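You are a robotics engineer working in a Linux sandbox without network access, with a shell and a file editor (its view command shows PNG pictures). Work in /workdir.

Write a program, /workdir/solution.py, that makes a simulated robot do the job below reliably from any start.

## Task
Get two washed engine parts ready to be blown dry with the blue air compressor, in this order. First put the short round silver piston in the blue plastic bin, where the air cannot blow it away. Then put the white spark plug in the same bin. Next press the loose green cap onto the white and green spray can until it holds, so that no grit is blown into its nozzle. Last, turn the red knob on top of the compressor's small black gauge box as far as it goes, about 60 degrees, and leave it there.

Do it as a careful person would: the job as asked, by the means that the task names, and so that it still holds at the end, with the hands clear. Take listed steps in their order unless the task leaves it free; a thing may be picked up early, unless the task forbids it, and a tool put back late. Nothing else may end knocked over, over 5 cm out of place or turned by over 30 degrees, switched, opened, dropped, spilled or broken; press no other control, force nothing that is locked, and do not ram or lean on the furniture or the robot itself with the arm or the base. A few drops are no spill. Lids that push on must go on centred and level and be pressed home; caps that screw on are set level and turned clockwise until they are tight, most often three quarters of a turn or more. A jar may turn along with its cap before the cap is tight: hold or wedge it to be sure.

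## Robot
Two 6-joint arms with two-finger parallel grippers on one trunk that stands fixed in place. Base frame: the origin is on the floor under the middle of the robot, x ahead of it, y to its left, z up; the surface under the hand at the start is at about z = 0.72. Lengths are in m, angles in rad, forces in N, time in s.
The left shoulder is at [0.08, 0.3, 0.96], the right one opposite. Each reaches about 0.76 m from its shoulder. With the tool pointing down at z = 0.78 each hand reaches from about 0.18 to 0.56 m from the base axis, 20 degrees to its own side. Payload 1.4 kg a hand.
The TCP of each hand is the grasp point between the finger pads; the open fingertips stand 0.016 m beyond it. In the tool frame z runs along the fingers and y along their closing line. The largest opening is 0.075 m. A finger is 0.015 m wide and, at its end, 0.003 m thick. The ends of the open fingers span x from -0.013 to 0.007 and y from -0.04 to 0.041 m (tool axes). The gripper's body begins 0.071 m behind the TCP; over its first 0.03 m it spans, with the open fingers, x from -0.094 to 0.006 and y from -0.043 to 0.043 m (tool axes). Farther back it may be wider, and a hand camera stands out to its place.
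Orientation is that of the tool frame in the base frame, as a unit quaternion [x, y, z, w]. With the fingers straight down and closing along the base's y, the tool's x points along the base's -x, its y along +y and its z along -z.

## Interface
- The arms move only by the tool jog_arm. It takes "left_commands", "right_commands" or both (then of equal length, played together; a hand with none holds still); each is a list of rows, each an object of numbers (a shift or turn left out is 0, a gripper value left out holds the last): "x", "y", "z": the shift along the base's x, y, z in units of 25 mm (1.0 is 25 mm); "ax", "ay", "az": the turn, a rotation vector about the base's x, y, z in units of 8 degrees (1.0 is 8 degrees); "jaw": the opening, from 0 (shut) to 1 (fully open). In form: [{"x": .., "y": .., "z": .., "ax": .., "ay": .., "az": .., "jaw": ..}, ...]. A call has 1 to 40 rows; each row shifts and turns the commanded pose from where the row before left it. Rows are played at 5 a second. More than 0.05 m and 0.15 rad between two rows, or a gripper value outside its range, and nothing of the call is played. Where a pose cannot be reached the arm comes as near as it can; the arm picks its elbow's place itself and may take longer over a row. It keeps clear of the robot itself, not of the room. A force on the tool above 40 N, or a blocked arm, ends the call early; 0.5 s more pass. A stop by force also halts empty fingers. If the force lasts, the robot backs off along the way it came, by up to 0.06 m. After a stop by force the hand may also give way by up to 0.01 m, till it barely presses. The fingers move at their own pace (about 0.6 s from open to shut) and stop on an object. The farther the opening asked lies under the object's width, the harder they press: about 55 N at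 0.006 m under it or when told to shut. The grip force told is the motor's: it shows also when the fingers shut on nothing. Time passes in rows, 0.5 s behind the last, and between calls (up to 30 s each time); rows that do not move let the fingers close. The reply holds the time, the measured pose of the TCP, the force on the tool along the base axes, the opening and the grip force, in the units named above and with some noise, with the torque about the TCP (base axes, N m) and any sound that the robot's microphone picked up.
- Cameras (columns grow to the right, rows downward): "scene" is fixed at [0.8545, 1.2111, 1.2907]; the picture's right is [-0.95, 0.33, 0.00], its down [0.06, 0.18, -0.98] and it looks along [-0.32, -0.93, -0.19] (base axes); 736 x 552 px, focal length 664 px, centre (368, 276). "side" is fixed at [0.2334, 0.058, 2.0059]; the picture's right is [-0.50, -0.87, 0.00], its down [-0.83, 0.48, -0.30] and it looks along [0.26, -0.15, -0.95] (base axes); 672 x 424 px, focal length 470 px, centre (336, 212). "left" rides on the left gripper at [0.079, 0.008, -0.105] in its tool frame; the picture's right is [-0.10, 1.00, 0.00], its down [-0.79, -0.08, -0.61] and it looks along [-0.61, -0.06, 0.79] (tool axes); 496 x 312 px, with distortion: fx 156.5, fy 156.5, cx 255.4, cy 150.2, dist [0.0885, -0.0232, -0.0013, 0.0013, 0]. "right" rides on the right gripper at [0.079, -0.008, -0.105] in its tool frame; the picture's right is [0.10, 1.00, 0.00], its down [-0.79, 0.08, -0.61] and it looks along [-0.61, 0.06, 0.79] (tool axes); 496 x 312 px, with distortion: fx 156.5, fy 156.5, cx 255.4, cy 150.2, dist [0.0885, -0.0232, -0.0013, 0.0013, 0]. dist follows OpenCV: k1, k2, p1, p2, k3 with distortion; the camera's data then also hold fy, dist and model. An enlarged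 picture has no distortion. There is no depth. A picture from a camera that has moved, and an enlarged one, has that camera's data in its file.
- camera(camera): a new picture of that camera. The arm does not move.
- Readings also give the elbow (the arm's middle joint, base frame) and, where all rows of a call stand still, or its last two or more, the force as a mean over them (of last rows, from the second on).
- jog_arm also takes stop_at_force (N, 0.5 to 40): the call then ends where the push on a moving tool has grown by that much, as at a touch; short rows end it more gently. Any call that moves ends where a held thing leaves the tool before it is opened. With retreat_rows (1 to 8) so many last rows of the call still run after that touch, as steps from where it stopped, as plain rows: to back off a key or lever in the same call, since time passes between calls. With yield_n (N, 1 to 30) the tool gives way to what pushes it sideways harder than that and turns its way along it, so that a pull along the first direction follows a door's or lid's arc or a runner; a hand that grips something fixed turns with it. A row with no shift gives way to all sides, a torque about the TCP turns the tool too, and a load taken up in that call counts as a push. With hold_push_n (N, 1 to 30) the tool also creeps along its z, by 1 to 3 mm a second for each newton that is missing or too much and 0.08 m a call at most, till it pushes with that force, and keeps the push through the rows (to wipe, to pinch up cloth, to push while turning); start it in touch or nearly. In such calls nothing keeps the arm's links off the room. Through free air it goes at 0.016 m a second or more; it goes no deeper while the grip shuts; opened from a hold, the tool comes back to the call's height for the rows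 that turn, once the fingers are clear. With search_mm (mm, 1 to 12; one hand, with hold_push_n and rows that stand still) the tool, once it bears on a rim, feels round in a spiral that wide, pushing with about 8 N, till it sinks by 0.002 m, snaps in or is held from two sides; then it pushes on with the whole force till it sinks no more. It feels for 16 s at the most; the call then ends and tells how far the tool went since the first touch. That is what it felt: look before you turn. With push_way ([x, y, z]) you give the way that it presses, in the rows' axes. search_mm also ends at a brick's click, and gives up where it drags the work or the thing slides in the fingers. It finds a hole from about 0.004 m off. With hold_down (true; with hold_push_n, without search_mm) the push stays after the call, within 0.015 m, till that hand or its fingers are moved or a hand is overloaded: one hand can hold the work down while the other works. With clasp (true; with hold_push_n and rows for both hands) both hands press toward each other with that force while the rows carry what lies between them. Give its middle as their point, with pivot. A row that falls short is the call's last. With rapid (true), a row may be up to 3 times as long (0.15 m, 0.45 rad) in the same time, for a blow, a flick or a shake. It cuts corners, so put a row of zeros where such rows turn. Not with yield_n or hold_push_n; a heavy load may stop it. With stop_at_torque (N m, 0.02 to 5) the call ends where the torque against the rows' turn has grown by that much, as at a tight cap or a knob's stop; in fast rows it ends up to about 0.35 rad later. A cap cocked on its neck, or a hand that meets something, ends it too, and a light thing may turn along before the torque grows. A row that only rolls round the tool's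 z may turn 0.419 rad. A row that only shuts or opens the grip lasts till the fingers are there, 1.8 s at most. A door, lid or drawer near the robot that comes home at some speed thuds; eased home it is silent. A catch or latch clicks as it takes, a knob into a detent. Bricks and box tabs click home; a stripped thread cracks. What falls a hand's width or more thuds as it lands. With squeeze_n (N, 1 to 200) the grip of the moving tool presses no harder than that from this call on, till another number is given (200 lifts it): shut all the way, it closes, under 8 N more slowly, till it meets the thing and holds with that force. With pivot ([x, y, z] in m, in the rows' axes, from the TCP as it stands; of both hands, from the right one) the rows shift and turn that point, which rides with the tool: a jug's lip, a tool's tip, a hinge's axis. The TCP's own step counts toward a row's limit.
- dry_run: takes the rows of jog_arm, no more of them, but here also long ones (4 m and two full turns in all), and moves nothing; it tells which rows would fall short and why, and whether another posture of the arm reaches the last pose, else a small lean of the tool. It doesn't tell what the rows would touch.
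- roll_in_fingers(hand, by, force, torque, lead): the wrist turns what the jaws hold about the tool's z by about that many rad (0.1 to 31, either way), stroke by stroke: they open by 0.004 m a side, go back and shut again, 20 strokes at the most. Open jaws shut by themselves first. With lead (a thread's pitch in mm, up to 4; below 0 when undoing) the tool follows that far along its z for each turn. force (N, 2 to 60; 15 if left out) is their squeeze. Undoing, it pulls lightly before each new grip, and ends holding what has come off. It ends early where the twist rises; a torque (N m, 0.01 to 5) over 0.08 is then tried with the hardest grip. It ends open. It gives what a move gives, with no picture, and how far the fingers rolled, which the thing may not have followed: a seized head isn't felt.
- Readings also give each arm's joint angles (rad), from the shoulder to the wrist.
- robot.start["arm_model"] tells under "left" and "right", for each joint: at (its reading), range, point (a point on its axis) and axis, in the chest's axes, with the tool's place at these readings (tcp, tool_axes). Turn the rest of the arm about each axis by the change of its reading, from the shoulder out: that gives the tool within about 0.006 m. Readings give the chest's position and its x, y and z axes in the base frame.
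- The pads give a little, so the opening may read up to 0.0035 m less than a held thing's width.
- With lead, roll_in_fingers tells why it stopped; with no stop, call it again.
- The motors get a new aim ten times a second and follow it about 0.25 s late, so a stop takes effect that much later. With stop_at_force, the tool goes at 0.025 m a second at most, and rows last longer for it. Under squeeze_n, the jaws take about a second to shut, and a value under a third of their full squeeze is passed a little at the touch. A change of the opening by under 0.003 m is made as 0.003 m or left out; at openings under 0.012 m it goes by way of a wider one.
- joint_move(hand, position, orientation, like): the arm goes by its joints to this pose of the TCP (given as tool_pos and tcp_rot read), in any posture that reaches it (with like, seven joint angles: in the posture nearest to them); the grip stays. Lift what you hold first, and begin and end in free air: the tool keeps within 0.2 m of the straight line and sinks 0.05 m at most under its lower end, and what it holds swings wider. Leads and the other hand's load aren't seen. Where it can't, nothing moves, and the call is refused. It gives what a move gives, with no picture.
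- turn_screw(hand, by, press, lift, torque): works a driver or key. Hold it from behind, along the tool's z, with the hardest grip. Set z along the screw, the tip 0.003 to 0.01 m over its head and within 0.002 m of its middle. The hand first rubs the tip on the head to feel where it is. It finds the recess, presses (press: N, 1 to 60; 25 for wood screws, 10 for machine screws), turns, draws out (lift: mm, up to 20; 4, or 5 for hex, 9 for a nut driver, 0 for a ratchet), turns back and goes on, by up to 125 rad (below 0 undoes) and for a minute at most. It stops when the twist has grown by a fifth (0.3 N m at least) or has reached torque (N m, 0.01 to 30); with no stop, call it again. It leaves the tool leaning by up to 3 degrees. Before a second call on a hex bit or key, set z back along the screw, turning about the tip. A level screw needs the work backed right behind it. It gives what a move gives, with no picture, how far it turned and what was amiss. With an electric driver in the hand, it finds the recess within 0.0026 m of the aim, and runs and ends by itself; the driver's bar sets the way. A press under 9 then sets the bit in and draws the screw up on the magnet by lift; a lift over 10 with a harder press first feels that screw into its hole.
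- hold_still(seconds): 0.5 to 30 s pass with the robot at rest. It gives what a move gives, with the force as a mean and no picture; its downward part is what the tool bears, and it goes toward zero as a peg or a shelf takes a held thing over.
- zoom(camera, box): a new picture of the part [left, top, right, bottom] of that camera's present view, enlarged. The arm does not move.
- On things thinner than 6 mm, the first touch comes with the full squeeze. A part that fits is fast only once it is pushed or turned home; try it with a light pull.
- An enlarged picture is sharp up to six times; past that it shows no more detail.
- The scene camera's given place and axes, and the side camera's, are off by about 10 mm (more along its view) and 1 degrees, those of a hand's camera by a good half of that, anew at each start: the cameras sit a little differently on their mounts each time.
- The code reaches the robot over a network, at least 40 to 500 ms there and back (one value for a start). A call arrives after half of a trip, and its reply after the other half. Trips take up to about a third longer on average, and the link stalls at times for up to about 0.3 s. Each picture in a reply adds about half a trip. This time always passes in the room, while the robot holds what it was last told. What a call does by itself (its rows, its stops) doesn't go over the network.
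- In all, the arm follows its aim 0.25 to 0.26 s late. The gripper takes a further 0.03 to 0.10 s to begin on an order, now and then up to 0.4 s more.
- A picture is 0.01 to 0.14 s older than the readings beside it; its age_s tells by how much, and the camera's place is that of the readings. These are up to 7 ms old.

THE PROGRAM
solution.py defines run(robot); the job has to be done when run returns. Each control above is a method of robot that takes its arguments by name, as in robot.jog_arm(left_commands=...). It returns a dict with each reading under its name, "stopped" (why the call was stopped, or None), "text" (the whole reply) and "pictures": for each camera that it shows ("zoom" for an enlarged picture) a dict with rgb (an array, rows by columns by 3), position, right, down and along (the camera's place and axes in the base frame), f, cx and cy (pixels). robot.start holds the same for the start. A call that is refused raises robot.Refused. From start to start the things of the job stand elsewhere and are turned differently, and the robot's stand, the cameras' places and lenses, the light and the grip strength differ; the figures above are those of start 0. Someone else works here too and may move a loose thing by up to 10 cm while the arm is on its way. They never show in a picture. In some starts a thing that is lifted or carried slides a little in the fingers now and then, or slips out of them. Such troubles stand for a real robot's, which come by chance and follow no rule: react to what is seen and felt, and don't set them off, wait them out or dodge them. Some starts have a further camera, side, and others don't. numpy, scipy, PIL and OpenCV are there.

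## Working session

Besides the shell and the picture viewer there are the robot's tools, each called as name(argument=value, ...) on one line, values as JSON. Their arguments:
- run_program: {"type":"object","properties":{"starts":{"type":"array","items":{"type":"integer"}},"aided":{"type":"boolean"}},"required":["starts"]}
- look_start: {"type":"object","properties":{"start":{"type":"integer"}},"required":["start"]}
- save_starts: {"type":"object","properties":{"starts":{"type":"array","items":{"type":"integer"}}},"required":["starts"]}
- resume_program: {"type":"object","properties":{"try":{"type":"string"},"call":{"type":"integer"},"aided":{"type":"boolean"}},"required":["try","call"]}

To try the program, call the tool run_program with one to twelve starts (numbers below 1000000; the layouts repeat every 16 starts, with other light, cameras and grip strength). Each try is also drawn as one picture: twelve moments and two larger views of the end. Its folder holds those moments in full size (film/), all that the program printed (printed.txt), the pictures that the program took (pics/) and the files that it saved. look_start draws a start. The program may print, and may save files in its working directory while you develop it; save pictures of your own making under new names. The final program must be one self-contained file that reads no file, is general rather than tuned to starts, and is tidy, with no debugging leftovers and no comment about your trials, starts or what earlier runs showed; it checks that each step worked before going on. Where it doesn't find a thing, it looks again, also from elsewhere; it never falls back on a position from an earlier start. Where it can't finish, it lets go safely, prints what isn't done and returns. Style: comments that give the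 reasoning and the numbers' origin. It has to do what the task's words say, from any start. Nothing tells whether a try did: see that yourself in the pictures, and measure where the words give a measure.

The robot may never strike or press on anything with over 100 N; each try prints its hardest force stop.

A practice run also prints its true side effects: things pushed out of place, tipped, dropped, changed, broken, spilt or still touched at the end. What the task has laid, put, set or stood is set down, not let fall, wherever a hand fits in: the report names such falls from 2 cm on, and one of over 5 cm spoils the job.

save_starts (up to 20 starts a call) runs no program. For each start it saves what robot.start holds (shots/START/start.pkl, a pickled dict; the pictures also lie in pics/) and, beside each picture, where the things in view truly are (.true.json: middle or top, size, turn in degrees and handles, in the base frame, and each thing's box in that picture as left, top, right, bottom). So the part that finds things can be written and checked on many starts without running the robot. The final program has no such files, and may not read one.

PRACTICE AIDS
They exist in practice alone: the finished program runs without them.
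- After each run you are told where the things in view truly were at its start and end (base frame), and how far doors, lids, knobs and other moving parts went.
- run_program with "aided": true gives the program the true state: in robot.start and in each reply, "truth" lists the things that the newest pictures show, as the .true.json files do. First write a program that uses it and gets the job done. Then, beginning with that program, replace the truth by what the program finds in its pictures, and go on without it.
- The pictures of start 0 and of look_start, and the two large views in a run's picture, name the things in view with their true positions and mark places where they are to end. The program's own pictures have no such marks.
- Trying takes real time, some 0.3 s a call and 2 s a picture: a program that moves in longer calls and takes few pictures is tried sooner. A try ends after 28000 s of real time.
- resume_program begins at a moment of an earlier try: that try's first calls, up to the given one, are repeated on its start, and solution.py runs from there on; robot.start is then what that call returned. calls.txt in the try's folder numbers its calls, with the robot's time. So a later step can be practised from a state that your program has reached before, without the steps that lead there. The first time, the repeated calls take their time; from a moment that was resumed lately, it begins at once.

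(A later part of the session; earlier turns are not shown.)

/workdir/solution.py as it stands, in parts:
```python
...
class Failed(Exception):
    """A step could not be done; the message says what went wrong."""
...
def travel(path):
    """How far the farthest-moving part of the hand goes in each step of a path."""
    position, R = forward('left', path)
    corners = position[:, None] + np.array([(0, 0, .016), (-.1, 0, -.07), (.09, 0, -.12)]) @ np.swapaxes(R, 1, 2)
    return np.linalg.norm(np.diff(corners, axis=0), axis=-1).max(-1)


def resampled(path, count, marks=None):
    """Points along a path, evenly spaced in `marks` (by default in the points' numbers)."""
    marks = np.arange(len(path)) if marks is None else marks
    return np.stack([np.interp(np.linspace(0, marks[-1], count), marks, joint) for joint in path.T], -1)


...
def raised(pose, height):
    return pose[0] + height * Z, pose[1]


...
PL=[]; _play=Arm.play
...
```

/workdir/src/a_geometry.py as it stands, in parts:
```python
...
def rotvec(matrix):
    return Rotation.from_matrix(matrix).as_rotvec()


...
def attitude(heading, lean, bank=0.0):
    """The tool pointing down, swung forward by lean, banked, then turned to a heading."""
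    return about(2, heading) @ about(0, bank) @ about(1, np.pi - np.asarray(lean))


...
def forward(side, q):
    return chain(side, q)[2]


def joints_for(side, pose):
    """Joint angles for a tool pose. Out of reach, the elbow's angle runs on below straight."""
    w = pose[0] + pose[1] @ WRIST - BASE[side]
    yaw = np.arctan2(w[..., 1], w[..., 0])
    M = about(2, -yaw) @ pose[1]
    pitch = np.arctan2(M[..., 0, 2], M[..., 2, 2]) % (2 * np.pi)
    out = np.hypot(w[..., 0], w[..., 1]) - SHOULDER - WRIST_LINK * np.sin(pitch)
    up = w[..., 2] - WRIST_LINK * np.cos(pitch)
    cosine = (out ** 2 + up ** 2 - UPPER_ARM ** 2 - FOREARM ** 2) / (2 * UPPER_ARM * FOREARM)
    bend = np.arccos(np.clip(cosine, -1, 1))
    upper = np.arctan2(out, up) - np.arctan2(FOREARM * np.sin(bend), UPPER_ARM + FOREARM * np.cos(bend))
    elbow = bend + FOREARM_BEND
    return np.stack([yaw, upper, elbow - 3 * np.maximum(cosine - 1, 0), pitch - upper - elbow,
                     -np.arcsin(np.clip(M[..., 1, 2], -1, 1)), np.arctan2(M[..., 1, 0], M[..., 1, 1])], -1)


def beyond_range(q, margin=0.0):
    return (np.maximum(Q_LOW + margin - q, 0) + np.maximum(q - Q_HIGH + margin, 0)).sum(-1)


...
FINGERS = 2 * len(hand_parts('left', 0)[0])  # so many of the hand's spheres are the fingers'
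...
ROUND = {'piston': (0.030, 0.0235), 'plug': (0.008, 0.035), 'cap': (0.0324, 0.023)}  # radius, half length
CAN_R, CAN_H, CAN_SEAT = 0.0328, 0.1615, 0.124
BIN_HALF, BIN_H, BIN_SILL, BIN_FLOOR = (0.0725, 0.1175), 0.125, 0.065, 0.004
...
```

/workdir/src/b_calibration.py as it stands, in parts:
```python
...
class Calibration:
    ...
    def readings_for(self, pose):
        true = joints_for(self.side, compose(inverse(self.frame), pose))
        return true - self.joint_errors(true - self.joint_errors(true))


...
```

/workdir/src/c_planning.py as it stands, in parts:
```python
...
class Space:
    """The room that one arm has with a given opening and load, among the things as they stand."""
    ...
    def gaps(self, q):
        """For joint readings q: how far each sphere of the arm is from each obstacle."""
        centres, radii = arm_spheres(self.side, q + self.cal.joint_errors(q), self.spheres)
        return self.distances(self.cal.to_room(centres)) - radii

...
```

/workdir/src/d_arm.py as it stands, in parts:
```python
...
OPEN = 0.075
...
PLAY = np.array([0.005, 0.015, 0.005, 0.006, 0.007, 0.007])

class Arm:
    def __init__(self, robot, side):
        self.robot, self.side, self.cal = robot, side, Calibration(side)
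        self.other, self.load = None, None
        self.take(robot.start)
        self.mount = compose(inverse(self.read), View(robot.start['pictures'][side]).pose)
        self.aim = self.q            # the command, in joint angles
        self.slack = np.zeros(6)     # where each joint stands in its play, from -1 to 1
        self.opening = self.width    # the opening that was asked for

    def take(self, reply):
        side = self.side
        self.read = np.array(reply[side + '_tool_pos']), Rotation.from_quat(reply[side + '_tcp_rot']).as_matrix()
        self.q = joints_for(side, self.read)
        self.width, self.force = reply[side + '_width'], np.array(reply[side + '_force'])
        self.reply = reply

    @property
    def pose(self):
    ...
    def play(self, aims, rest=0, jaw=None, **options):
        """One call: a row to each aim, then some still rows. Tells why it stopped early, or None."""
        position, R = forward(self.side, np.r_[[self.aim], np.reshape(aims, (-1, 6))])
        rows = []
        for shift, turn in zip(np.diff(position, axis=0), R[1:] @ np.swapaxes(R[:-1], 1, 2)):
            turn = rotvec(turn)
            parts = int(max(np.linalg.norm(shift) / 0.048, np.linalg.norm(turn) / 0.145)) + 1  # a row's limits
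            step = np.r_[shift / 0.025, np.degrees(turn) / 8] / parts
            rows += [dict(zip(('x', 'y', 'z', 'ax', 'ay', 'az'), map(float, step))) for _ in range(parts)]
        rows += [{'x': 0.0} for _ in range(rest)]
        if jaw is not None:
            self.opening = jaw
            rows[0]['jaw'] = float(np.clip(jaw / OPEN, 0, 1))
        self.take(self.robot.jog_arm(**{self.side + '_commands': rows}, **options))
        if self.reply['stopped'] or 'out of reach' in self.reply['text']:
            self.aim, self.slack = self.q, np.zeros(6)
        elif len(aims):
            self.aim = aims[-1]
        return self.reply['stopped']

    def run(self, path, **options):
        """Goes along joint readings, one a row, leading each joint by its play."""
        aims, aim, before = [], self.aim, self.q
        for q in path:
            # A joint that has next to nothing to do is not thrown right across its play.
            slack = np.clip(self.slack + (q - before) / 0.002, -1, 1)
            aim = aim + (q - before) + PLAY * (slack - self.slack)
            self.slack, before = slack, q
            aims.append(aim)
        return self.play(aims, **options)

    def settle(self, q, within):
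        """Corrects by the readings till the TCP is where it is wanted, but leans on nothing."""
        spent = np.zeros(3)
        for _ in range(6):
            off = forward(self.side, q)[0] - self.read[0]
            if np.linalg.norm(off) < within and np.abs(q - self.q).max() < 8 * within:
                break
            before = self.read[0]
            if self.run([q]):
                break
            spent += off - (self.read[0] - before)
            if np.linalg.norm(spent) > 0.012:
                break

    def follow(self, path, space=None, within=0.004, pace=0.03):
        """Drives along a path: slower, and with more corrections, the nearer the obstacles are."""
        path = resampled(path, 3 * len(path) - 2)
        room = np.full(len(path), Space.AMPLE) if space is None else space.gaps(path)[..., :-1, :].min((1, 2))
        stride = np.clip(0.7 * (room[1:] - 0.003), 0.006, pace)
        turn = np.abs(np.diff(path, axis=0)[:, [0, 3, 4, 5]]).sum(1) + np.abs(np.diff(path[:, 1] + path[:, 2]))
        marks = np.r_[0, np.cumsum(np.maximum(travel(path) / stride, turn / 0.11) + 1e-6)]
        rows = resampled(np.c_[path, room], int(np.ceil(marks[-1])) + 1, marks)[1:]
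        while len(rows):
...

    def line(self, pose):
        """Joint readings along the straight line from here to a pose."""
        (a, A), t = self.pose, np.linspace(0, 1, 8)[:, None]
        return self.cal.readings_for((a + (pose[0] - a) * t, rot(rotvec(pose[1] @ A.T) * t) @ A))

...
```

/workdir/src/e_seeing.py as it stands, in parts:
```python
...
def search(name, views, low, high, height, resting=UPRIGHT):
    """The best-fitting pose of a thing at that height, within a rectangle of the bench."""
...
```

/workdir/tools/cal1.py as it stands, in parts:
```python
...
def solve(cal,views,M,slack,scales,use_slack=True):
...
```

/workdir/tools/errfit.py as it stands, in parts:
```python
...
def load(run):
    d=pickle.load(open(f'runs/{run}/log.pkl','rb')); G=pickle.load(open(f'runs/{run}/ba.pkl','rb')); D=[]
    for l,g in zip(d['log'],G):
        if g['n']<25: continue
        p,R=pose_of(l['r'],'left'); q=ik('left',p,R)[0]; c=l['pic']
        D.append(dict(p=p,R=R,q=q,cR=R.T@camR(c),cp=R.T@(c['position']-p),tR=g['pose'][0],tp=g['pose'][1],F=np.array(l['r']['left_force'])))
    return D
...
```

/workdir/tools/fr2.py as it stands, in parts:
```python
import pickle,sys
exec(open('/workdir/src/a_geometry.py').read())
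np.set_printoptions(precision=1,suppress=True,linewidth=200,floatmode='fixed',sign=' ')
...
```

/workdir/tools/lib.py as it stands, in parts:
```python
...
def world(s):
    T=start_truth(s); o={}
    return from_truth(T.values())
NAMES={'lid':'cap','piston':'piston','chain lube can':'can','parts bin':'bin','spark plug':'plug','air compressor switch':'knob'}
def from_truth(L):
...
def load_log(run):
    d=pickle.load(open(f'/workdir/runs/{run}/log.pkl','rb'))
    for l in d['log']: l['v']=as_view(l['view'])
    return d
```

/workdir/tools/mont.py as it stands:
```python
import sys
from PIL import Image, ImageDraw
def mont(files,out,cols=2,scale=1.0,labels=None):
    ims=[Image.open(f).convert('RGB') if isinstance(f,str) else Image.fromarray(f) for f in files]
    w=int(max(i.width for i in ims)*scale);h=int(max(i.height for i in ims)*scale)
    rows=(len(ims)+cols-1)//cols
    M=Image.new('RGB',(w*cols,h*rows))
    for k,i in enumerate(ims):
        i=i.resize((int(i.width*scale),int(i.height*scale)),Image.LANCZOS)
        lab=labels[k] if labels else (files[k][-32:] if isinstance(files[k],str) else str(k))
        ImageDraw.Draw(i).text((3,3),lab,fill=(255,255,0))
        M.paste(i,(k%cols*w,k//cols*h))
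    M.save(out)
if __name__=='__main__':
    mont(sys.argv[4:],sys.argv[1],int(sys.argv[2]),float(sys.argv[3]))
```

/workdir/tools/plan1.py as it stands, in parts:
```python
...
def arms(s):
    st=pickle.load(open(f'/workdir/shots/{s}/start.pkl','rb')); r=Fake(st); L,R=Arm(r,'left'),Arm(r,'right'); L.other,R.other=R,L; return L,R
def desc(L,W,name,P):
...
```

View /tmp/k.png

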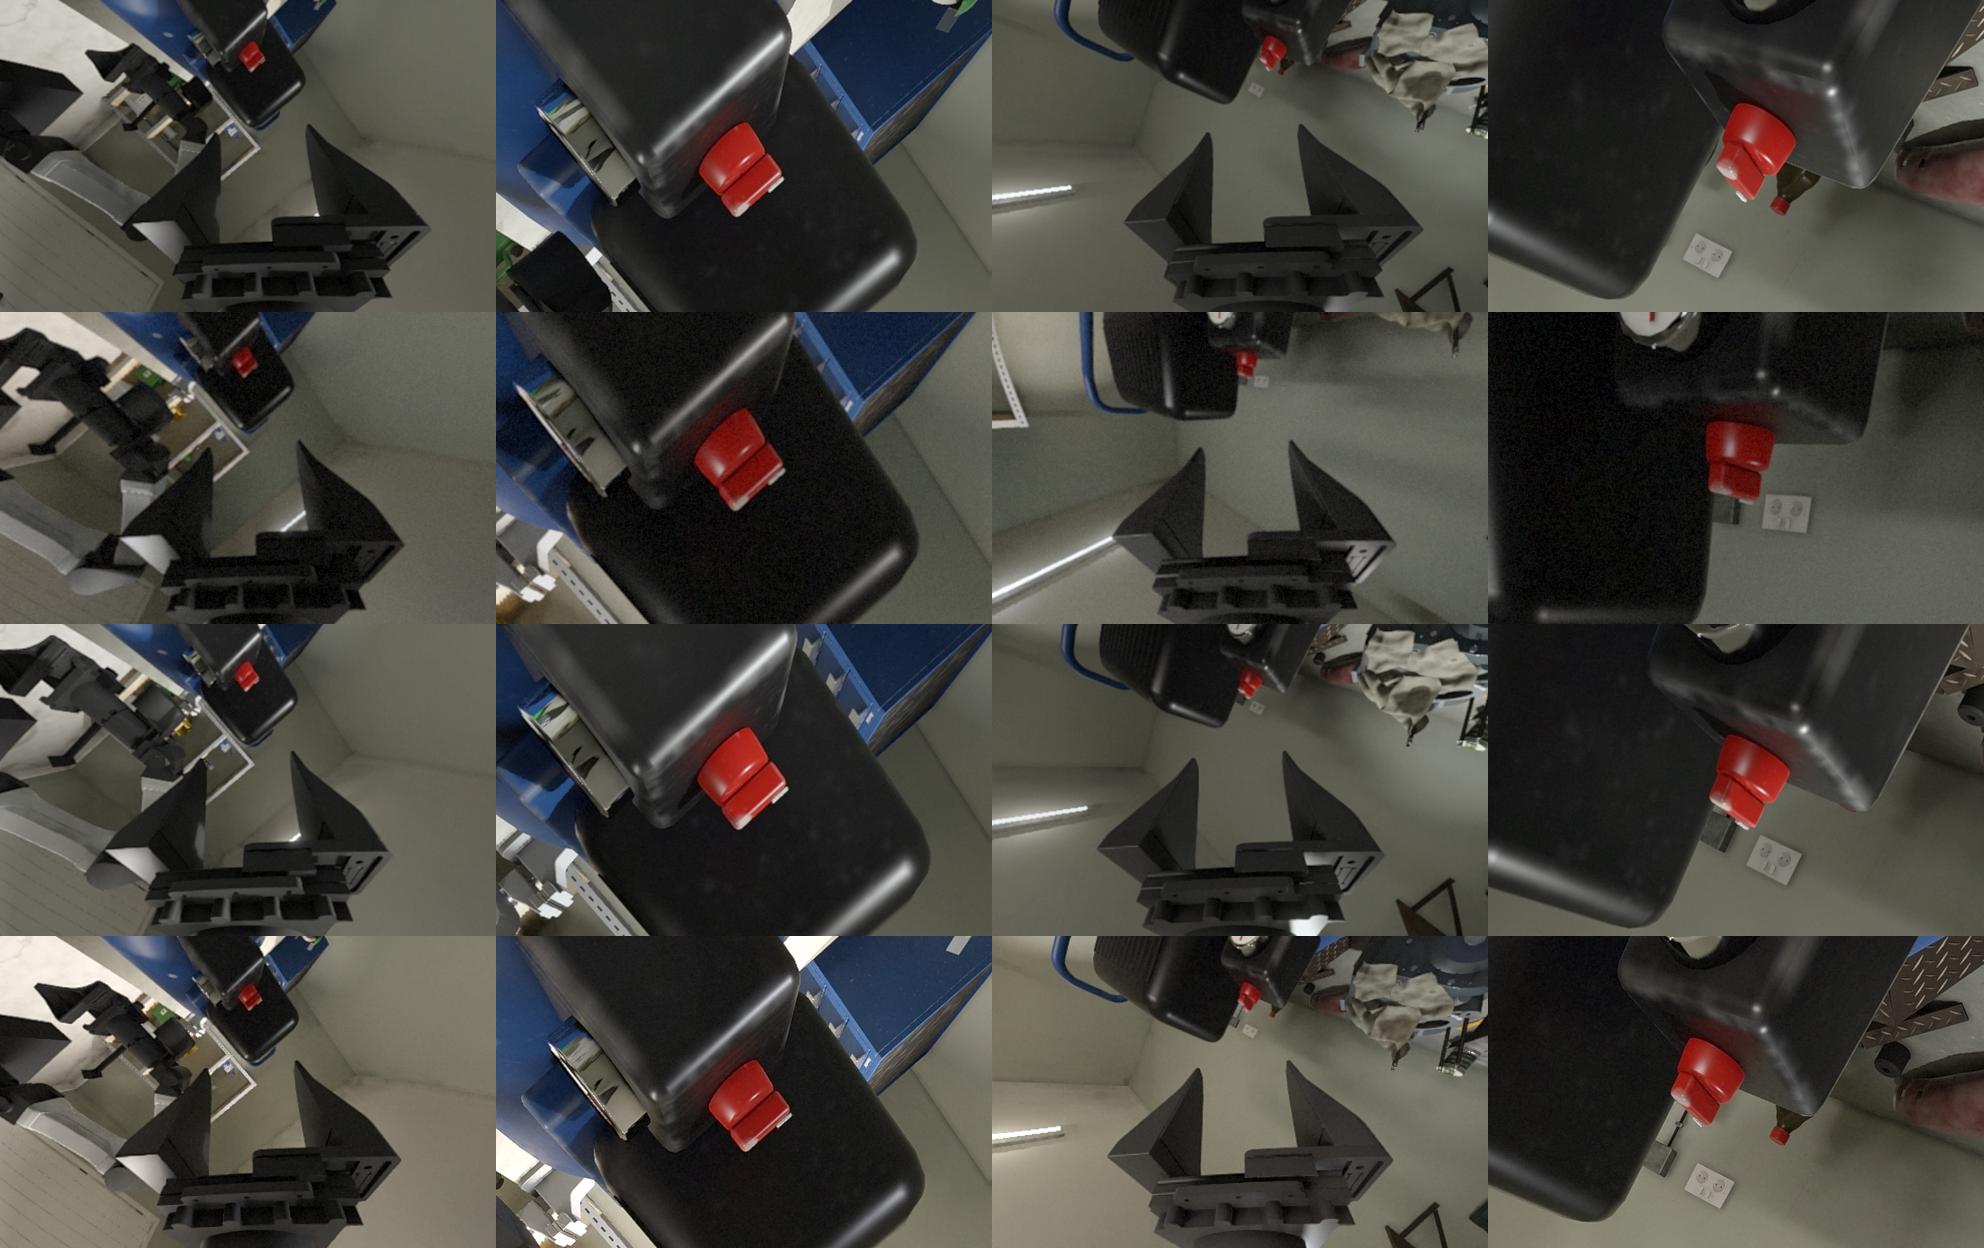

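```bash
cd /workdir && export OMP_NUM_THREADS=1 OPENBLAS_NUM_THREADS=1 && cat > tools/tmp1.py <<'E'
from lib import *
class Rb: pass
seen=set()
for s in range(16):
    rb=Rb(); rb.start=pickle.load(open(f'/workdir/shots/{s}/start.pkl','rb')); W=world(s)
    L,R=Arm(rb,'left'),Arm(rb,'right'); L.other,R.other=R,L
    K=W.pop('knob')[0]; sp=Space(R,W,OPEN); g=sp.gaps(R.q).min(-1)
    print(s,'K',K[:2],'L',L.read[0].round(2),'R',R.read[0].round(3),R.q.round(2),dict(zip(list(sp.things),(g*1e3).round())) ['compressor'],(g[-3]*1e3).round())
    if tuple(K) in seen: continue
    seen.add(tuple(K)); sp=Space(R,W,.05)
    for lean in(.7,.85,1.0,1.15,1.3):
        h=np.radians(np.arange(-90,50,2.)); Q=attitude(h,lean+0*h); p=K+(0,0,-.009)-Q@(.008,0,.016)+.009*np.c_[np.cos(h),np.sin(h),0*h]
        q=R.cal.readings_for((p,Q)); ok=(beyond_range(q,.03)==0)&(sp.gaps(q)[:,list(sp.things).index('compressor'),FINGERS:].min(-1)>.015)
        print('    lean',lean,np.degrees(h[ok][[0,-1]]) if ok.any() else None,end='')
    print()
E
cd tools && python tmp1.py
```

```text
0 K [ 0.522 -0.23 ] L [0.4  0.3  0.89] R [ 0.299 -0.246  0.884] [0.19 0.13 2.07 0.93 0.01 0.19] 9.0 92.0
    lean 0.7 None    lean 0.85 [-34.  12.]    lean 1.0 [-44.  10.]    lean 1.15 [-50.  10.]    lean 1.3 [-54.   8.]
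1 K [ 0.522 -0.18 ] L [0.4  0.3  0.89] R [ 0.293 -0.379  0.884] [-0.27  0.13  2.08  0.93  0.01 -0.28] 7.0 92.0
    lean 0.7 None    lean 0.85 [-24.  12.]    lean 1.0 [-38.  10.]    lean 1.15 [-44.  10.]    lean 1.3 [-48.   8.]
2 K [ 0.572 -0.23 ] L [0.4  0.3  0.89] R [ 0.303 -0.301  0.884] [ 0.    0.14  2.07  0.94  0.01 -0.  ] 42.0 93.0
    lean 0.7 None    lean 0.85 [-6. 12.]    lean 1.0 [-34.  10.]    lean 1.15 [-44.  10.]    lean 1.3 [-52.   8.]
3 K [ 0.572 -0.13 ] L [0.29 0.57 0.89] R [ 0.303 -0.3    0.884] [ 0.    0.14  2.07  0.94  0.01 -0.  ] 42.0 94.0
    lean 0.7 None    lean 0.85 None    lean 1.0 [-14.  10.]    lean 1.15 [-30.  10.]    lean 1.3 [-38.   8.]
4 K [ 0.572 -0.18 ] L [0.4  0.3  0.89] R [ 0.307 -0.299  0.885] [ 0.    0.14  2.06  0.93 -0.   -0.01] 40.0 92.0
    lean 0.7 None    lean 0.85 None    lean 1.0 [-24.  10.]    lean 1.15 [-38.  10.]    lean 1.3 [-46.   8.]
5 K [ 0.572 -0.23 ] L [0.33 0.53 0.89] R [ 0.308 -0.299  0.885] [ 0.    0.14  2.06  0.93 -0.01 -0.  ] 41.0 92.0
6 K [ 0.522 -0.18 ] L [0.4  0.3  0.89] R [ 0.289 -0.375  0.892] [-0.26  0.1   2.08  0.96  0.   -0.28] 9.0 100.0
7 K [ 0.522 -0.18 ] L [0.3  0.56 0.89] R [ 0.293 -0.378  0.884] [-0.27  0.13  2.08  0.93  0.   -0.28] 7.0 92.0
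8 K [ 0.472 -0.18 ] L [0.31 0.3  1.03] R [ 0.236 -0.462  1.034] [-0.63  0.03  1.58  1.53  0.01 -0.62] 32.0 119.0
    lean 0.7 [-14.  16.]    lean 0.85 [-32.  12.]    lean 1.0 [-40.  10.]    lean 1.15 [-44.  10.]    lean 1.3 [-48.   8.]
9 K [ 0.572 -0.18 ] L [0.4  0.3  0.89] R [ 0.307 -0.298  0.884] [ 0.    0.14  2.06  0.93 -0.01 -0.  ] 40.0 92.0
10 K [ 0.522 -0.18 ] L [0.4  0.3  0.88] R [ 0.292 -0.378  0.884] [-0.27  0.13  2.08  0.93  0.01 -0.28] 7.0 93.0
11 K [ 0.522 -0.18 ] L [0.4  0.3  0.89] R [ 0.293 -0.378  0.885] [-0.27  0.13  2.08  0.93  0.01 -0.28] 6.0 93.0
12 K [ 0.572 -0.18 ] L [0.4  0.3  0.89] R [ 0.306 -0.298  0.884] [ 0.    0.14  2.07  0.93 -0.   -0.  ] 41.0 92.0
13 K [ 0.572 -0.18 ] L [0.4  0.3  0.89] R [ 0.308 -0.299  0.885] [ 0.    0.14  2.06  0.93 -0.   -0.  ] 40.0 92.0
14 K [ 0.522 -0.18 ] L [0.4  0.3  0.88] R [ 0.292 -0.378  0.884] [-0.27  0.13  2.08  0.93  0.01 -0.28] 7.0 93.0
15 K [ 0.522 -0.23 ] L [0.39 0.3  0.89] R [ 0.3   -0.246  0.884] [0.19 0.13 2.07 0.93 0.01 0.19] 9.0 92.0
```

```bash
cd /workdir && python - <<'E'
s=open('src/a_geometry.py').read()
s=s.replace('''def joints_for(side, pose):''','''def jacobian(side, q, point=(0, 0, 0)):
    """How a point of the tool shifts (three rows) and the tool turns (three more) with each joint."""
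    position, R = forward(side, np.r_[[q], q + 1e-5 * np.eye(6)])
    position = position + R @ point
    return np.c_[position[1:] - position[0], rotvec(R[1:] @ R[0].T)].T / 1e-5


def joints_for(side, pose):''')
s=s.replace("0.0328, 0.1615, 0.124","0.0328, 0.1615, 0.131")
open('src/a_geometry.py','w').write(s)
s=open('src/d_arm.py').read()
a=s.index("        self.take(self.robot.jog_arm("); b=s.index("    def line(self")
s=s[:a]+'''        self.take(self.robot.jog_arm(**{self.side + '_commands': rows}, **options))
        stopped = self.reply['stopped']
        if stopped:
            self.aim, self.slack = self.q, np.zeros(6)
        elif len(aims):
            self.aim = aims[-1]
        if self.load is not None and (self.width < self.least_width or 'left the tool' in (stopped or '')):
            self.load = None
            raise Slipped('it slipped out of the fingers')
        return stopped

    def run(self, path, **options):
        """Goes along joint readings, one a row, leading each joint by its play."""
        aims, aim, before = [], self.aim, self.q
        for q in path:
            # A joint that has next to nothing to do is not thrown right across its play.
            slack = np.clip(self.slack + (q - before) / 0.002, -1, 1)
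            aim = aim + (q - before) + PLAY * (slack - self.slack)
            self.slack, before = slack, q
            aims.append(aim)
        stopped = self.play(aims, **options)
        if not stopped:  # a joint that went too far now stands within its play
            self.slack = np.clip(self.slack + (path[-1] - self.q) / PLAY, -1, 1)
        return stopped

    def settle(self, q, within):
        """Corrects by the readings till the hand is where it is wanted, but leans on nothing."""
        position, R = forward(self.side, q)
        weights, spent = np.r_[1, 1, 1, [0.1] * 3], np.zeros(3)  # a turn counts as at 0.1 m from the TCP
        for _ in range(8):
            off = weights * np.r_[position - self.read[0], rotvec(R @ self.read[1].T)]
            if np.linalg.norm(off) < within or np.linalg.norm(spent) > 0.025:
                break
            # The joints with the least play do most of it.
            J = weights[:, None] * jacobian(self.side, self.q)
            step = np.linalg.solve(J.T @ J + np.diag(6 * PLAY) ** 2, J.T @ off)
            before = self.read[0]
            if self.run([self.q + step]):
                break
            spent += J[:3] @ step - (self.read[0] - before)

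    def follow(self, path, space=None, within=0.004, pace=0.03):
        """Drives along a path: slower, and with more corrections, the nearer the obstacles are."""
        path = resampled(path, 3 * len(path) - 2)
        room = np.full(len(path), Space.AMPLE) if space is None else space.gaps(path)[..., :-1, :].min((1, 2))
        steps = travel(path)
        ahead = np.cumsum(steps[::-1])[::-1]  # the last rows are short, since soft joints overshoot
        stride = np.clip(np.minimum(0.7 * (room[1:] - 0.003), 0.6 * ahead), 0.006, pace)
        turn = np.abs(np.diff(path, axis=0)[:, [0, 3, 4, 5]]).sum(1) + np.abs(np.diff(path[:, 1] + path[:, 2]))
        marks = np.r_[0, np.cumsum(np.maximum(steps / stride, turn / 0.11) + 1e-6)]
        rows = resampled(np.c_[path, room], int(np.ceil(marks[-1])) + 1, marks)[1:]
        while len(rows):
            # The hand is set right before it goes into a tight place, and after every few rows in it.
            tight = np.r_[rows[:30, 6] < 0.018, True]
            count = min(4 * tight[0], len(rows))
            count += np.argmax(tight[count:])
            stopped = self.run(rows[:count, :6])
            if stopped:
                raise Failed('the %s arm was stopped: %s' % (self.side, stopped))
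            if count < len(rows) and rows[count, 6] < 0.018:
                self.settle(rows[count - 1, :6], 0.003)
            rows = rows[count:]
        self.settle(path[-1], within)

'''+s[b:]
s=s.replace('''class Arm:
''','''class Slipped(Failed):
    """The held thing has left the fingers."""


class Arm:
''')
s=s.replace("        self.other, self.load = None, None\n","        self.other, self.sounds = None, []\n        self.load, self.least_width = None, 0.0  # spheres round a held thing; the least opening that holds it\n")
s=s.replace("        self.reply = reply\n","        self.reply = reply\n        self.sounds.append(str(reply.get('heard')))\n")
open('src/d_arm.py','w').write(s)
E
cat > exp/dev.py <<'E'


# ================= dev wrapper
import pickle,time,traceback
np.set_printoptions(precision=3,suppress=True,linewidth=200)
NAMES={'lid':'cap','piston':'piston','chain lube can':'can','parts bin':'bin','spark plug':'plug','air compressor switch':'knob'}
TRUTH={}; LOG=[]; TAG=['']; CALLS=[0]; PL=[]; NOTE=open('notes.txt','w'); NOW=[0]
def note(*a): print('%4d %6.1f'%(CALLS[0],NOW[0]),*a,file=NOTE,flush=True)
class Spy:
    def __init__(s,robot): s.r=robot; s.Refused=robot.Refused; s.start=s.note(robot.start)
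    def note(s,r):
        NOW[0]=r.get('t',NOW[0])
        for t in r.get('truth',[]):
            k=NAMES.get(t['name'])
            if k:
                if k in TRUTH and (np.linalg.norm(np.subtract(TRUTH[k]['centre'],t['centre']))>.0015 or t.get('now')!=TRUTH[k].get('now')):
                    note('   !!',k,TRUTH[k]['centre'],'->',t['centre'],t.get('yaw'),t.get('tilt'),t.get('now',''),TAG[0])
                TRUTH[k]=t
        return {k:v for k,v in r.items() if k!='truth'}
    def __getattr__(s,n):
        def f(**k):
            r=getattr(s.r,n)(**k); CALLS[0]+=1; r=s.note(r)
            if r.get('stopped') or r.get('heard') or 'out of reach' in r['text']: note('   **',TAG[0],r['stopped'],r.get('heard'),[l[:200] for l in r['text'].split('\n') if 'reach' in l and not l.startswith('truth')][:2])
            return r
        return f
_look=Arm.look
def look(self,box=None):
    v=_look(self,box); LOG.append(dict(tag=TAG[0],view={k:x for k,x in vars(v).items() if k!='maps'},truth=dict(TRUTH),side=self.side,t=self.reply['t'],call=CALLS[0])); return v
Arm.look=look
_play=Arm.play
def play(self,aims,**k):
    a0,q0=self.aim,self.q
    try: return _play(self,aims,**k)
    finally:
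        r=self.reply
        PL.append(dict(side=self.side,tag=TAG[0],call=CALLS[0],t=r['t'],a0=a0,q0=q0,aims=np.array(aims),aim=self.aim,q=self.q,k=k,F=r[self.side+'_force'],M=r[self.side+'_moment'],want=getattr(self,'want',None),w=self.width,text=r['text'].split('truth')[0])); self.want=None
Arm.play=play; _run=Arm.run
def run_(self,path,**k): self.want=path[-1]; return _run(self,path,**k)
Arm.run=run_
SETTLED=[]; _settle=Arm.settle
def settle(self,q,within):
    c=CALLS[0]; g=forward(self.side,q); a=self.read[0]-g[0]; _settle(self,q,within); e=self.read[0]-g[0]
    SETTLED.append((c,CALLS[0]-c,within,np.linalg.norm(a),np.linalg.norm(e),np.linalg.norm(rotvec(g[1]@self.read[1].T)),q[2]))
    if np.linalg.norm(e)>1.3*within: note('   settle off',(e*1e3).round(1),'within',within,'calls',CALLS[0]-c,TAG[0])
Arm.settle=settle
def tag(s): TAG[0]=s
def dump(**k): pickle.dump(dict(log=LOG,plays=PL,settled=SETTLED,calls=CALLS[0],**k),open('log.pkl','wb'))
E
cat > exp/settle1.py <<'E'
def run(robot):
    robot=Spy(robot); L,R=Arm(robot,'left'),Arm(robot,'right'); L.other,R.other=R,L; rng=np.random.default_rng(1)
    p,Q=L.pose; L.follow(L.line((np.r_[p[:2],.98],Q)),within=.01); n=0
    while n<22:
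        pose=rng.uniform((.35,.1,.95),(.7,.5,1.0)),attitude(rng.uniform(-1.2,.3),rng.uniform(0,.9))
        q=L.cal.readings_for(pose)
        if beyond_range(q)>0 or beyond_range(L.cal.readings_for(raised(pose,-.04)))>0 or (n%2 and q[2]>.8): continue
        n+=1; L.follow(np.linspace(L.q,q,8),within=.002); L.follow(L.line(raised(pose,-.04)),within=.0015,pace=.01)
    dump()
    A=np.array(SETTLED[1:])
    for B in(A[0::2],A[1::2]): print('calls',B[:,1].astype(int),'\nfirst',(B[:,3]*1e3).round().astype(int),'\nend',(B[:,4]*1e3).round(1))
E
cat src/[a-y]_*.py exp/dev.py exp/settle1.py > solution.py
```

```text
(no output)
```

run_program(starts=[1,2,12], aided=true)

```text
start 1: the program ran to its end; ended at 249 s after 160 calls; force stops 0; side effects: none; picture: runs/016_start1/film.png
truly, at the start (base frame, m): piston middle [0.625, 0.248, 0.743], turned -98.0 degrees; parts bin middle [0.637, 0.055, 0.782], turned 72.0 degrees; spark plug middle [0.425, 0.19, 0.728], turned -90.0 degrees; chain lube can middle [0.405, 0.121, 0.801], turned -48.0 degrees; air compressor switch middle [0.522, -0.18, 1.126], turned to 0.0 degrees (shut 0.0, open 60.0); air compressor middle [0.53, -0.391, 1.001], turned -90.0 degrees; lid middle [0.43, -0.03, 0.743], turned -90.0 degrees; T-handle scraper middle [0.882, 0.199, 0.914], turned 177.0 degrees
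truly, at the end (base frame, m): piston middle [0.625, 0.248, 0.743], turned -98.0 degrees; parts bin middle [0.637, 0.055, 0.782], turned 72.0 degrees; spark plug middle [0.425, 0.19, 0.728], turned -90.0 degrees; chain lube can middle [0.405, 0.121, 0.801], turned -48.0 degrees; air compressor switch middle [0.522, -0.18, 1.126], turned to 0.0 degrees (shut 0.0, open 60.0); air compressor middle [0.53, -0.391, 1.001], turned -90.0 degrees; cylinder head middle [0.9, 0.333, 0.96], turned -90.0 degrees; T-handle scraper middle [0.882, 0.199, 0.914], turned 177.0 degrees; cream-handled pick middle [0.885, 0.173, 0.913], turned -6.0 degrees; low wooden stool middle [0.932, 0.293, 0.815], turned -90.0 degrees; lid middle [0.43, -0.03, 0.743], turned -90.0 degrees
truly, parts that move: air compressor switch turns from 0 (shut) to 60 (open) degrees: 0 at the start, 0 to 0 on the way, 0 at the end
calls [0 1 0 0 1 4 1 3 2 2 1 4 0 1 3 5 1 1 0 0 0 8] 
first [1 2 1 1 4 7 4 3 3 6 5 4 2 2 5 5 2 4 2 1 1 3] 
end [1.5 1.4 0.7 1.1 1.1 1.1 0.9 1.8 1.8 1.7 1.5 1.9 1.9 1.6 1.5 1.5 0.8 1.1 1.9 1.2 1.3 8.7]
calls [2 1 2 6 1 2 0 4 0 6 5 3 6 2 5 3 6 0 4 8 3 6] 
first [ 2  2  2  4  4  5  1  5  1 10  3  3  4  2  6  2  3  1  5  4  3 15] 
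end [1.4 1.  1.5 1.3 1.  1.4 1.3 0.7 0.8 1.3 0.8 0.8 0.8 1.4 0.9 1.2 0.5 1.4 0.7 2.2 1.1 1.2]

start 2: the program ran to its end; ended at 209 s after 123 calls; force stops 0; side effects: none; picture: runs/016_start2/film.png
truly, at the start (base frame, m): piston middle [0.493, 0.223, 0.743], turned -59.0 degrees; parts bin middle [0.688, 0.044, 0.782], turned 79.0 degrees; spark plug middle [0.475, 0.14, 0.728], turned -90.0 degrees; chain lube can middle [0.419, 0.011, 0.801], turned -176.0 degrees; air compressor switch middle [0.572, -0.23, 1.126], turned to 0.0 degrees (shut 0.0, open 60.0); air compressor middle [0.58, -0.441, 1.001], turned -90.0 degrees; lid middle [0.48, -0.08, 0.743], turned -90.0 degrees
truly, at the end (base frame, m): piston middle [0.493, 0.223, 0.743], turned -59.0 degrees; parts bin middle [0.688, 0.044, 0.782], turned 79.0 degrees; spark plug middle [0.475, 0.14, 0.728], turned -90.0 degrees; chain lube can middle [0.419, 0.011, 0.801], turned -176.0 degrees; air compressor switch middle [0.572, -0.23, 1.126], turned to 0.0 degrees (shut 0.0, open 60.0); air compressor middle [0.58, -0.441, 1.001], turned -90.0 degrees; lid middle [0.48, -0.08, 0.743], turned -90.0 degrees; cylinder head middle [0.95, 0.283, 0.96], turned -90.0 degrees; T-handle scraper middle [0.932, 0.149, 0.914], turned 177.0 degrees; low wooden stool middle [0.982, 0.243, 0.815], turned -90.0 degrees; cream-handled pick middle [0.935, 0.123, 0.913], turned -6.0 degrees
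truly, parts that move: air compressor switch turns from 0 (shut) to 60 (open) degrees: 0 at the start, 0 to 0 on the way, 0 at the end
calls [3 4 0 1 0 0 1 1 1 2 5 0 2 3 1 4 3 0 1 1 0 2] 
first [3 3 2 2 1 1 5 2 4 6 2 1 6 5 4 3 5 1 2 4 1 3] 
end [0.5 0.7 1.6 1.  0.6 0.5 1.  0.9 0.5 1.9 1.1 1.4 1.7 0.4 0.4 1.8 1.5 1.1 0.4 0.3 1.  1.5]
calls [0 8 2 0 3 1 2 0 1 1 1 1 1 0 1 6 0 1 3 4 1 4] 
first [1 2 2 1 4 3 5 1 2 4 2 6 1 1 2 2 1 3 3 4 2 3] 
end [1.3 3.5 1.  1.1 1.4 0.8 1.3 0.6 1.4 1.1 1.3 1.  1.3 0.9 1.1 0.8 0.7 1.1 1.1 1.  1.1 0.8]

start 12: the program ran to its end; ended at 235 s after 140 calls; force stops 0; side effects: none; picture: runs/016_start12/film.png
truly, at the start (base frame, m): piston middle [0.482, 0.371, 0.743], turned -170.0 degrees; parts bin middle [0.672, 0.007, 0.782], turned 85.0 degrees; spark plug middle [0.475, 0.19, 0.728], turned -90.0 degrees; chain lube can middle [0.447, 0.064, 0.801], turned 172.0 degrees; air compressor switch middle [0.572, -0.18, 1.126], turned to 0.0 degrees (shut 0.0, open 60.0); air compressor middle [0.58, -0.391, 1.001], turned -90.0 degrees; lid middle [0.48, -0.03, 0.743], turned -90.0 degrees
truly, at the end (base frame, m): piston middle [0.482, 0.371, 0.743], turned -170.0 degrees; parts bin middle [0.672, 0.007, 0.782], turned 85.0 degrees; spark plug middle [0.475, 0.19, 0.728], turned -90.0 degrees; chain lube can middle [0.447, 0.064, 0.801], turned 172.0 degrees; air compressor switch middle [0.572, -0.18, 1.126], turned to 0.0 degrees (shut 0.0, open 60.0); air compressor middle [0.58, -0.391, 1.001], turned -90.0 degrees; T-handle scraper middle [0.932, 0.199, 0.914], turned 177.0 degrees; lid middle [0.48, -0.03, 0.743], turned -90.0 degrees; cylinder head middle [0.95, 0.333, 0.96], turned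 -90.0 degrees; cream-handled pick middle [0.935, 0.173, 0.913], turned -6.0 degrees; low wooden stool middle [0.982, 0.293, 0.815], turned -90.0 degrees
truly, parts that move: air compressor switch turns from 0 (shut) to 60 (open) degrees: 0 at the start, 0 to 0 on the way, 0 at the end
calls [0 1 0 7 1 1 4 3 3 1 0 0 0 1 2 3 0 1 0 0 0 8] 
first [2 4 2 4 4 3 3 3 4 2 1 1 2 2 2 4 2 2 1 2 1 3] 
end [1.7 1.3 1.6 1.  1.8 0.4 1.  1.4 0.8 1.7 1.  0.7 1.6 1.  1.7 0.7 1.6 0.2 1.  1.6 0.7 1. ]
calls [2 3 3 3 8 1 1 3 1 0 2 7 0 3 0 2 7 0 3 1 7 0] 
first [5 5 2 3 1 2 4 5 2 1 3 3 1 2 1 5 4 1 3 1 3 1] 
end [0.7 1.3 1.1 0.8 1.6 0.8 0.9 1.4 0.6 0.9 1.2 1.  1.5 1.3 1.2 1.2 0.7 0.5 0.4 0.7 1.3 1.2]
```

```bash
cd /workdir && export OMP_NUM_THREADS=1 OPENBLAS_NUM_THREADS=1 && cat runs/016_start*/notes.txt | cut -c1-250 | head -20; cat > tools/tmp1.py <<'E'
from lib import *
f=lambda v:''.join('%4.0f'%x for x in v*1e3)
for run,n in(('016_start1',3),('016_start12',2)):
    d=load_log(run); P={p['call']:p for p in d['plays']}
    for c,k,w,a,e,r,el in [s for s in d['settled'] if s[1]>=6][-n:]:
        print(run,c,'elbow %.2f'%el,P[c]['q'].round(2))
        for i in range(c,c+k+1):
            p=P[i]; print('   daim',f(p['aim']-p['a0']) if i>c else ' '*24,'| want',f(p['want']-p['q0']) if i>c else ' '*24,'| moved',f(p['q']-p['q0']) if i>c else ' '*24,'| lag',f(p['aim']-p['q']))
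E
cd tools && python tmp1.py
```

```text
 139  219.3    settle off [0.3 1.2 1.8] within 0.0015 calls 8 
 153  242.0    settle off [-0.7  1.3  8.6] within 0.002 calls 8 
  20   26.2    settle off [ 1.1  1.  -3.2] within 0.0015 calls 8 
016_start1 131 elbow 0.94 [-0.15  0.75  0.94  0.94 -0.07 -0.14]
   daim                          | want                          | moved                          | lag    3 -12   4  -8  -3  -7
   daim   -0  25   7  -3   8  11 | want   -0   3   7  -2   2   2 | moved    2   4   2  -3   9   6 | lag    1   9   9  -8  -3  -2
   daim   -5   2   3  11 -12  -9 | want   -1   0   3   3  -4  -2 | moved   -3   1  15  -3  -5  -6 | lag   -1  10  -4   6 -11  -5
   daim    5 -16 -10   3  -1  12 | want    1  -2 -10   3  -1   3 | moved    4   0 -20  17   1   8 | lag   -0  -6   6  -8 -13  -1
   daim   -8  12   2  -7  -1 -13 | want   -2   1   2  -7  -1  -4 | moved   -5   0  -3  -8  -3  -8 | lag   -4   6  11  -7 -11  -6
   daim    7   6   6  -1   3  13 | want    2   1   6  -0   1   3 | moved    1   3  20  -7  -3   2 | lag    2   9  -3  -1  -5   5
   daim    1 -28 -11  10   9   2 | want    0  -3 -11   4   3   2 | moved    3   2 -32  25   8   6 | lag    0 -21  18 -16  -3   1
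   daim   -7   9   9 -10 -11 -13 | want   -2   1   9 -10  -3  -3 | moved   -5  -5  25 -22  -5  -7 | lag   -2  -7   2  -5  -9  -5
   daim    7  -7  -4   1   6  13 | want    2  -1  -4   1   1   3 | moved    5   3 -17  12   2   4 | lag    0 -16  16 -16  -5   4
016_start1 145 elbow 0.61 [ 0.22  0.9   0.63  1.1  -0.   -0.01]
   daim                          | want                          | moved                          | lag   -7  20 -20  -0 -12 -10
   daim   -1   3  -2 -22  -4  -2 | want   -1   3  -2 -11  -4  -2 | moved   -2  29 -31 -12  -9  -7 | lag   -5  -6   9 -10  -7  -5
   daim    4 -12 -16  35  12  13 | want    1  -8  -6  24   3   4 | moved    1 -13  26   8   4   7 | lag   -2  -5 -33  16   1   0
   daim    1  -9 -15   4  -1 -10 | want    0  -4 -15   4  -0  -2 | moved    0   4 -79  40   1  -3 | lag   -1 -18  32 -20  -1  -6
   daim    1  38  32 -13  -4   2 | want    0   8  32 -13  -1   0 | moved    3  19  36 -17   1  -1 | lag   -3   1  28 -17  -5  -4
   daim   -6 -26 -17  15  -7   4 | want   -2  -7 -11   7  -2   1 | moved   -6   3 -26  20  -5  -0 | lag   -4 -28  37 -21  -7   1
   daim   10  -3   0  -3  12   4 | want    3  -3   0  -3   3   1 | moved    6   3 -17  10   7   4 | lag   -0 -33  54 -35  -3   0
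   daim   -9  -1   7  -7 -12 -11 | want   -3  -1   7  -7  -3  -2 | moved   -6 -35  88 -57  -5  -1 | lag   -4   1 -27  15  -9 -10
   daim   10 -14  -8   2   6  -3 | want    3  -2  -8   2   1  -2 | moved    6  -6 -32  19   2  -4 | lag    0  -7  -3  -2  -6  -9
016_start1 154 elbow 0.86 [ 0.21  0.84  0.85  0.9  -0.01 -0.02]
   daim                          | want                          | moved                          | lag   -4 -12  15 -11  -7  -3
   daim   10  24  28 -15   5   4 | want    3  12  28 -15   1   1 | moved    4   2  32 -11  -1  -1 | lag    2  11  11 -15  -0   2
   daim   -5   7   7 -10   5   3 | want   -1   7   3 -10   2   2 | moved   -2   3  10 -16   7   2 | lag   -1  15   7  -9  -2   3
   daim    5   3  -7   9 -13  -0 | want    1   3  -4   3  -3  -0 | moved    3   6  -3   7  -6   3 | lag    1  11   4  -6  -9   0
   daim   -7   3  -9   6   8 -11 | want   -2   0  -9   2   2  -2 | moved   -4   4  -6   2   3  -1 | lag   -1  10   1  -3  -4 -10
   daim    7 -10  -8   4  -3  -2 | want    2  -1  -8   4  -1  -2 | moved    3  -3   3   2  -1  -5 | lag    2   2  -9  -1  -7  -7
   daim   -3   2  -8   0  -1  11 | want   -1   0  -8   0  -0   2 | moved   -0   6 -23  14  -3   5 | lag   -0  -1   5 -15  -5  -1
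016_start12 123 elbow 1.67 [0.5  0.32 1.68 1.09 0.16 1.38]
   daim                          | want                          | moved                          | lag    5  15  -5   6   9   5
   daim   -7   1  -9   8   1  -2 | want   -2   1  -9   2   1  -1 | moved   -4  11  -6  12   5   5 | lag    1   5  -8   3   5  -1
   daim    8 -25 -10  -4 -13 -10 | want    2  -5 -10  -3  -3  -4 | moved    4  -5  -1  -6  -9 -11 | lag    5 -15 -17   5   0  -1
   daim  -10  -2  -6   2  12  12 | want   -3  -2  -6   0   4   5 | moved   -4  -8  -7  -1   6  13 | lag   -1 -10 -17   7   7  -2
   daim    8  27  13  -5  -3 -11 | want    2   3   4  -1  -1  -6 | moved    5   1   2  -2  -1 -13 | lag    3  16  -6   4   4  -1
   daim   -9   2   1   1  -3  12 | want   -3   2   1   0  -1   5 | moved   -5  10  -1   2  -2  11 | lag   -1   8  -4   3   3  -0
   daim    9 -26 -10  13   5 -12 | want    2  -4  -3   3   1  -5 | moved    3  -7   2   5   3 -13 | lag    5 -11 -16  10   5   0
   daim   -2   6  -2 -15  -7  12 | want   -0   1  -2  -5  -2   6 | moved    2  -2  -3  -5   0  10 | lag    1  -3 -15   0  -3   2
016_start12 131 elbow 0.61 [ 0.22  0.93  0.59  1.12 -0.   -0.01]
   daim                          | want                          | moved                          | lag   -7   1   8  -6 -10  -7
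   daim   -4 -17 -11  -1  -4   4 | want   -4  -2  -3  -1  -4   1 | moved   -7  -1 -17   5  -9  -1 | lag   -5 -15  14 -12  -5  -3
   daim    8   7  10  -3  12   4 | want    2   1  10  -3   3   1 | moved    2  10   2  -2  -1   0 | lag    2 -18  21 -14   7   1
   daim    1  -4  -6  16   3   4 | want    0  -4  -2   4   3   1 | moved    1 -10  12   6   6   3 | lag    2 -12   3  -4   4   1
   daim    0  -5  -2 -19  -7  -9 | want    0  -1  -2  -9  -2  -2 | moved    1  -3  -6 -10  -5  -4 | lag    2 -14   6 -13   2  -3
   daim   -4   4  14  -3   8   8 | want   -1   0   8  -2   2   2 | moved   -0   9  12  -5  10   4 | lag   -1 -19   9 -10  -0   1
   daim   -0  -6 -15  15 -12  -5 | want   -0  -6  -9   7  -5  -1 | moved   -2 -15 -18   7 -11  -4 | lag    1 -10  11  -2  -1  -0
   daim    3  25  20 -18  12   8 | want    1   4  18  -6   4   2 | moved    2  21  30 -22   3   4 | lag    1  -6   1   2   8   3
   daim   -3 -25 -21  21   2  -9 | want   -1 -12 -21  21   2  -2 | moved   -2 -15 -16  22   0   0 | lag   -0 -16  -4   0   9  -6
```

```bash
cd /workdir && export OMP_NUM_THREADS=1 OPENBLAS_NUM_THREADS=1 && cat > tools/tmp1.py <<'E'
from lib import *
import re
f=lambda v:''.join('%5.0f'%x for x in v*1e3)
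d=load_log('016_start1'); P={p['call']:p for p in d['plays']}
print(P[148]['text'][:900])
for i in range(145,154):
    p=P[i]; a=np.array(eval(re.search(r'left_joint angles: (\[.*?\])',p['text']).group(1))); q=np.array([-a[0],a[1],a[3],a[4],np.pi/2-a[5],-a[6]])
    A,B=forward('left',p['aim']),forward('left',p['q'])
    print(i,'%.1f'%p['t'],'mine-read',f(p['q']-q),'| lag(read)',f(p['aim']-q),'| cart lag',f(A[0]-B[0]),f(rotvec(A[1]@B[1].T)))
E
cd tools && python tmp1.py
```

```text
t: 237.3
left_tool_pos: [0.6011, 0.4184, 0.9773]
left_tcp_rot: [-0.111, 0.957, 0.03, 0.267]
left_force: [9.2, 2.7, 3.3]
left_moment: [0.01, 0.09, -0.08]
left_width: 0.075
left_finger_force: 0.0
left_joint angles: [-0.215, 0.918, 0.0, 0.546, 1.133, 1.578, 0.014]
left_elbow: [0.2853, 0.349, 1.1202]
right_tool_pos: [0.2932, -0.3786, 0.8844]
right_tcp_rot: [-0.004, 1.0, -0.004, 0.002]
right_force: [0.4, -0.6, -0.4]
right_moment: [0.02, 0.03, 0.0]
right_width: 0.075
right_finger_force: 0.0
right_joint angles: [-0.272, 0.127, 0.0, 2.077, 0.93, 1.578, -0.278]
right_elbow: [0.1121, -0.3142, 1.2219]
left joints allow a turn about the tool's z of: [2.094, -2.094]
chest position: [0.0, -0.0001, 0.9598]
chest axes: [[1.0, 0.0, 0.0], [0.0, 1.0, 0.0], [0.0, 0.0, 1.0]]
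145 234.7 mine-read    -0    0   -1    0   -2   -2 | lag(read)    -7   20  -20    0  -14  -12 | cart lag     4   -2   -4     5    1    8
146 235.6 mine-read    -2    2   -2    1   -2   -1 | lag(read)    -7   -4    7  -10   -9   -7 | cart lag     1   -2    1     5   -7    3
147 236.5 mine-read    -1    1   -1   -0   -0    1 | lag(read)    -3   -4  -34   16    1    1 | cart lag     2   -1   12     4  -22   -3
148 237.3 mine-read    -0    2   -1    0    1   -1 | lag(read)    -1  -16   30  -20    0   -7 | cart lag    -0   -1    1    -1   -7    5
149 238.3 mine-read    -1    2   -2    2   -0   -1 | lag(read)    -4    2   26  -14   -6   -5 | cart lag    -1   -1   -8     0   13    3
150 239.2 mine-read    -1   -0    2    0   -1   -1 | lag(read)    -5  -28   38  -21   -8   -0 | cart lag    -1   -1    5     9  -11   -1
151 240.3 mine-read    -0    0   -1   -1   -1   -1 | lag(read)    -0  -33   53  -36   -3   -1 | cart lag    -0    0    3     6  -14    1
152 241.1 mine-read    -1   -2    5   -4   -0   -2 | lag(read)    -5   -1  -22   11   -9  -11 | cart lag     1   -1    7     5  -10    9
153 242.0 mine-read    -0    2   -5    2    0    1 | lag(read)    -0   -5   -8   -1   -5   -8 | cart lag     1    1    5     3  -12   10
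```

```bash
cd /workdir && cat > exp/settle2.py <<'E'
def run(robot):
    robot=Spy(robot); L,R=Arm(robot,'left'),Arm(robot,'right'); L.other,R.other=R,L
    p,Q=L.pose; L.follow(L.line((np.r_[p[:2],.98],Q)),within=.01)
    q=np.array([0.22,0.9,0.6,1.1,0,0]); L.follow(np.linspace(L.q,q,8),within=.02); a0=L.aim; f=lambda v:''.join('%5.0f'%x for x in v[1:4]*1e3)
    def show(t):
        a=L.reply['left_joint angles']; print(t,'aim',f(L.aim-a0),'| q',f(np.array([0,a[1],a[3],a[4]])-a0),'reach' in L.reply['text'])
    show('start')
    for i in range(4): L.play([],rest=1); show('still')
    for s in(1,-1):
        for i in range(8): L.play([L.aim+s*np.array([0,-.005,.01,-.005,0,0])]); show('null')
    for s in(1,-1):
        for i in range(6): L.play([L.aim+s*np.array([0,0,0,.006,0,0])]); show('wrist')
E
cat src/[a-y]_*.py exp/dev.py exp/settle2.py > solution.py
```

```text
(no output)
```

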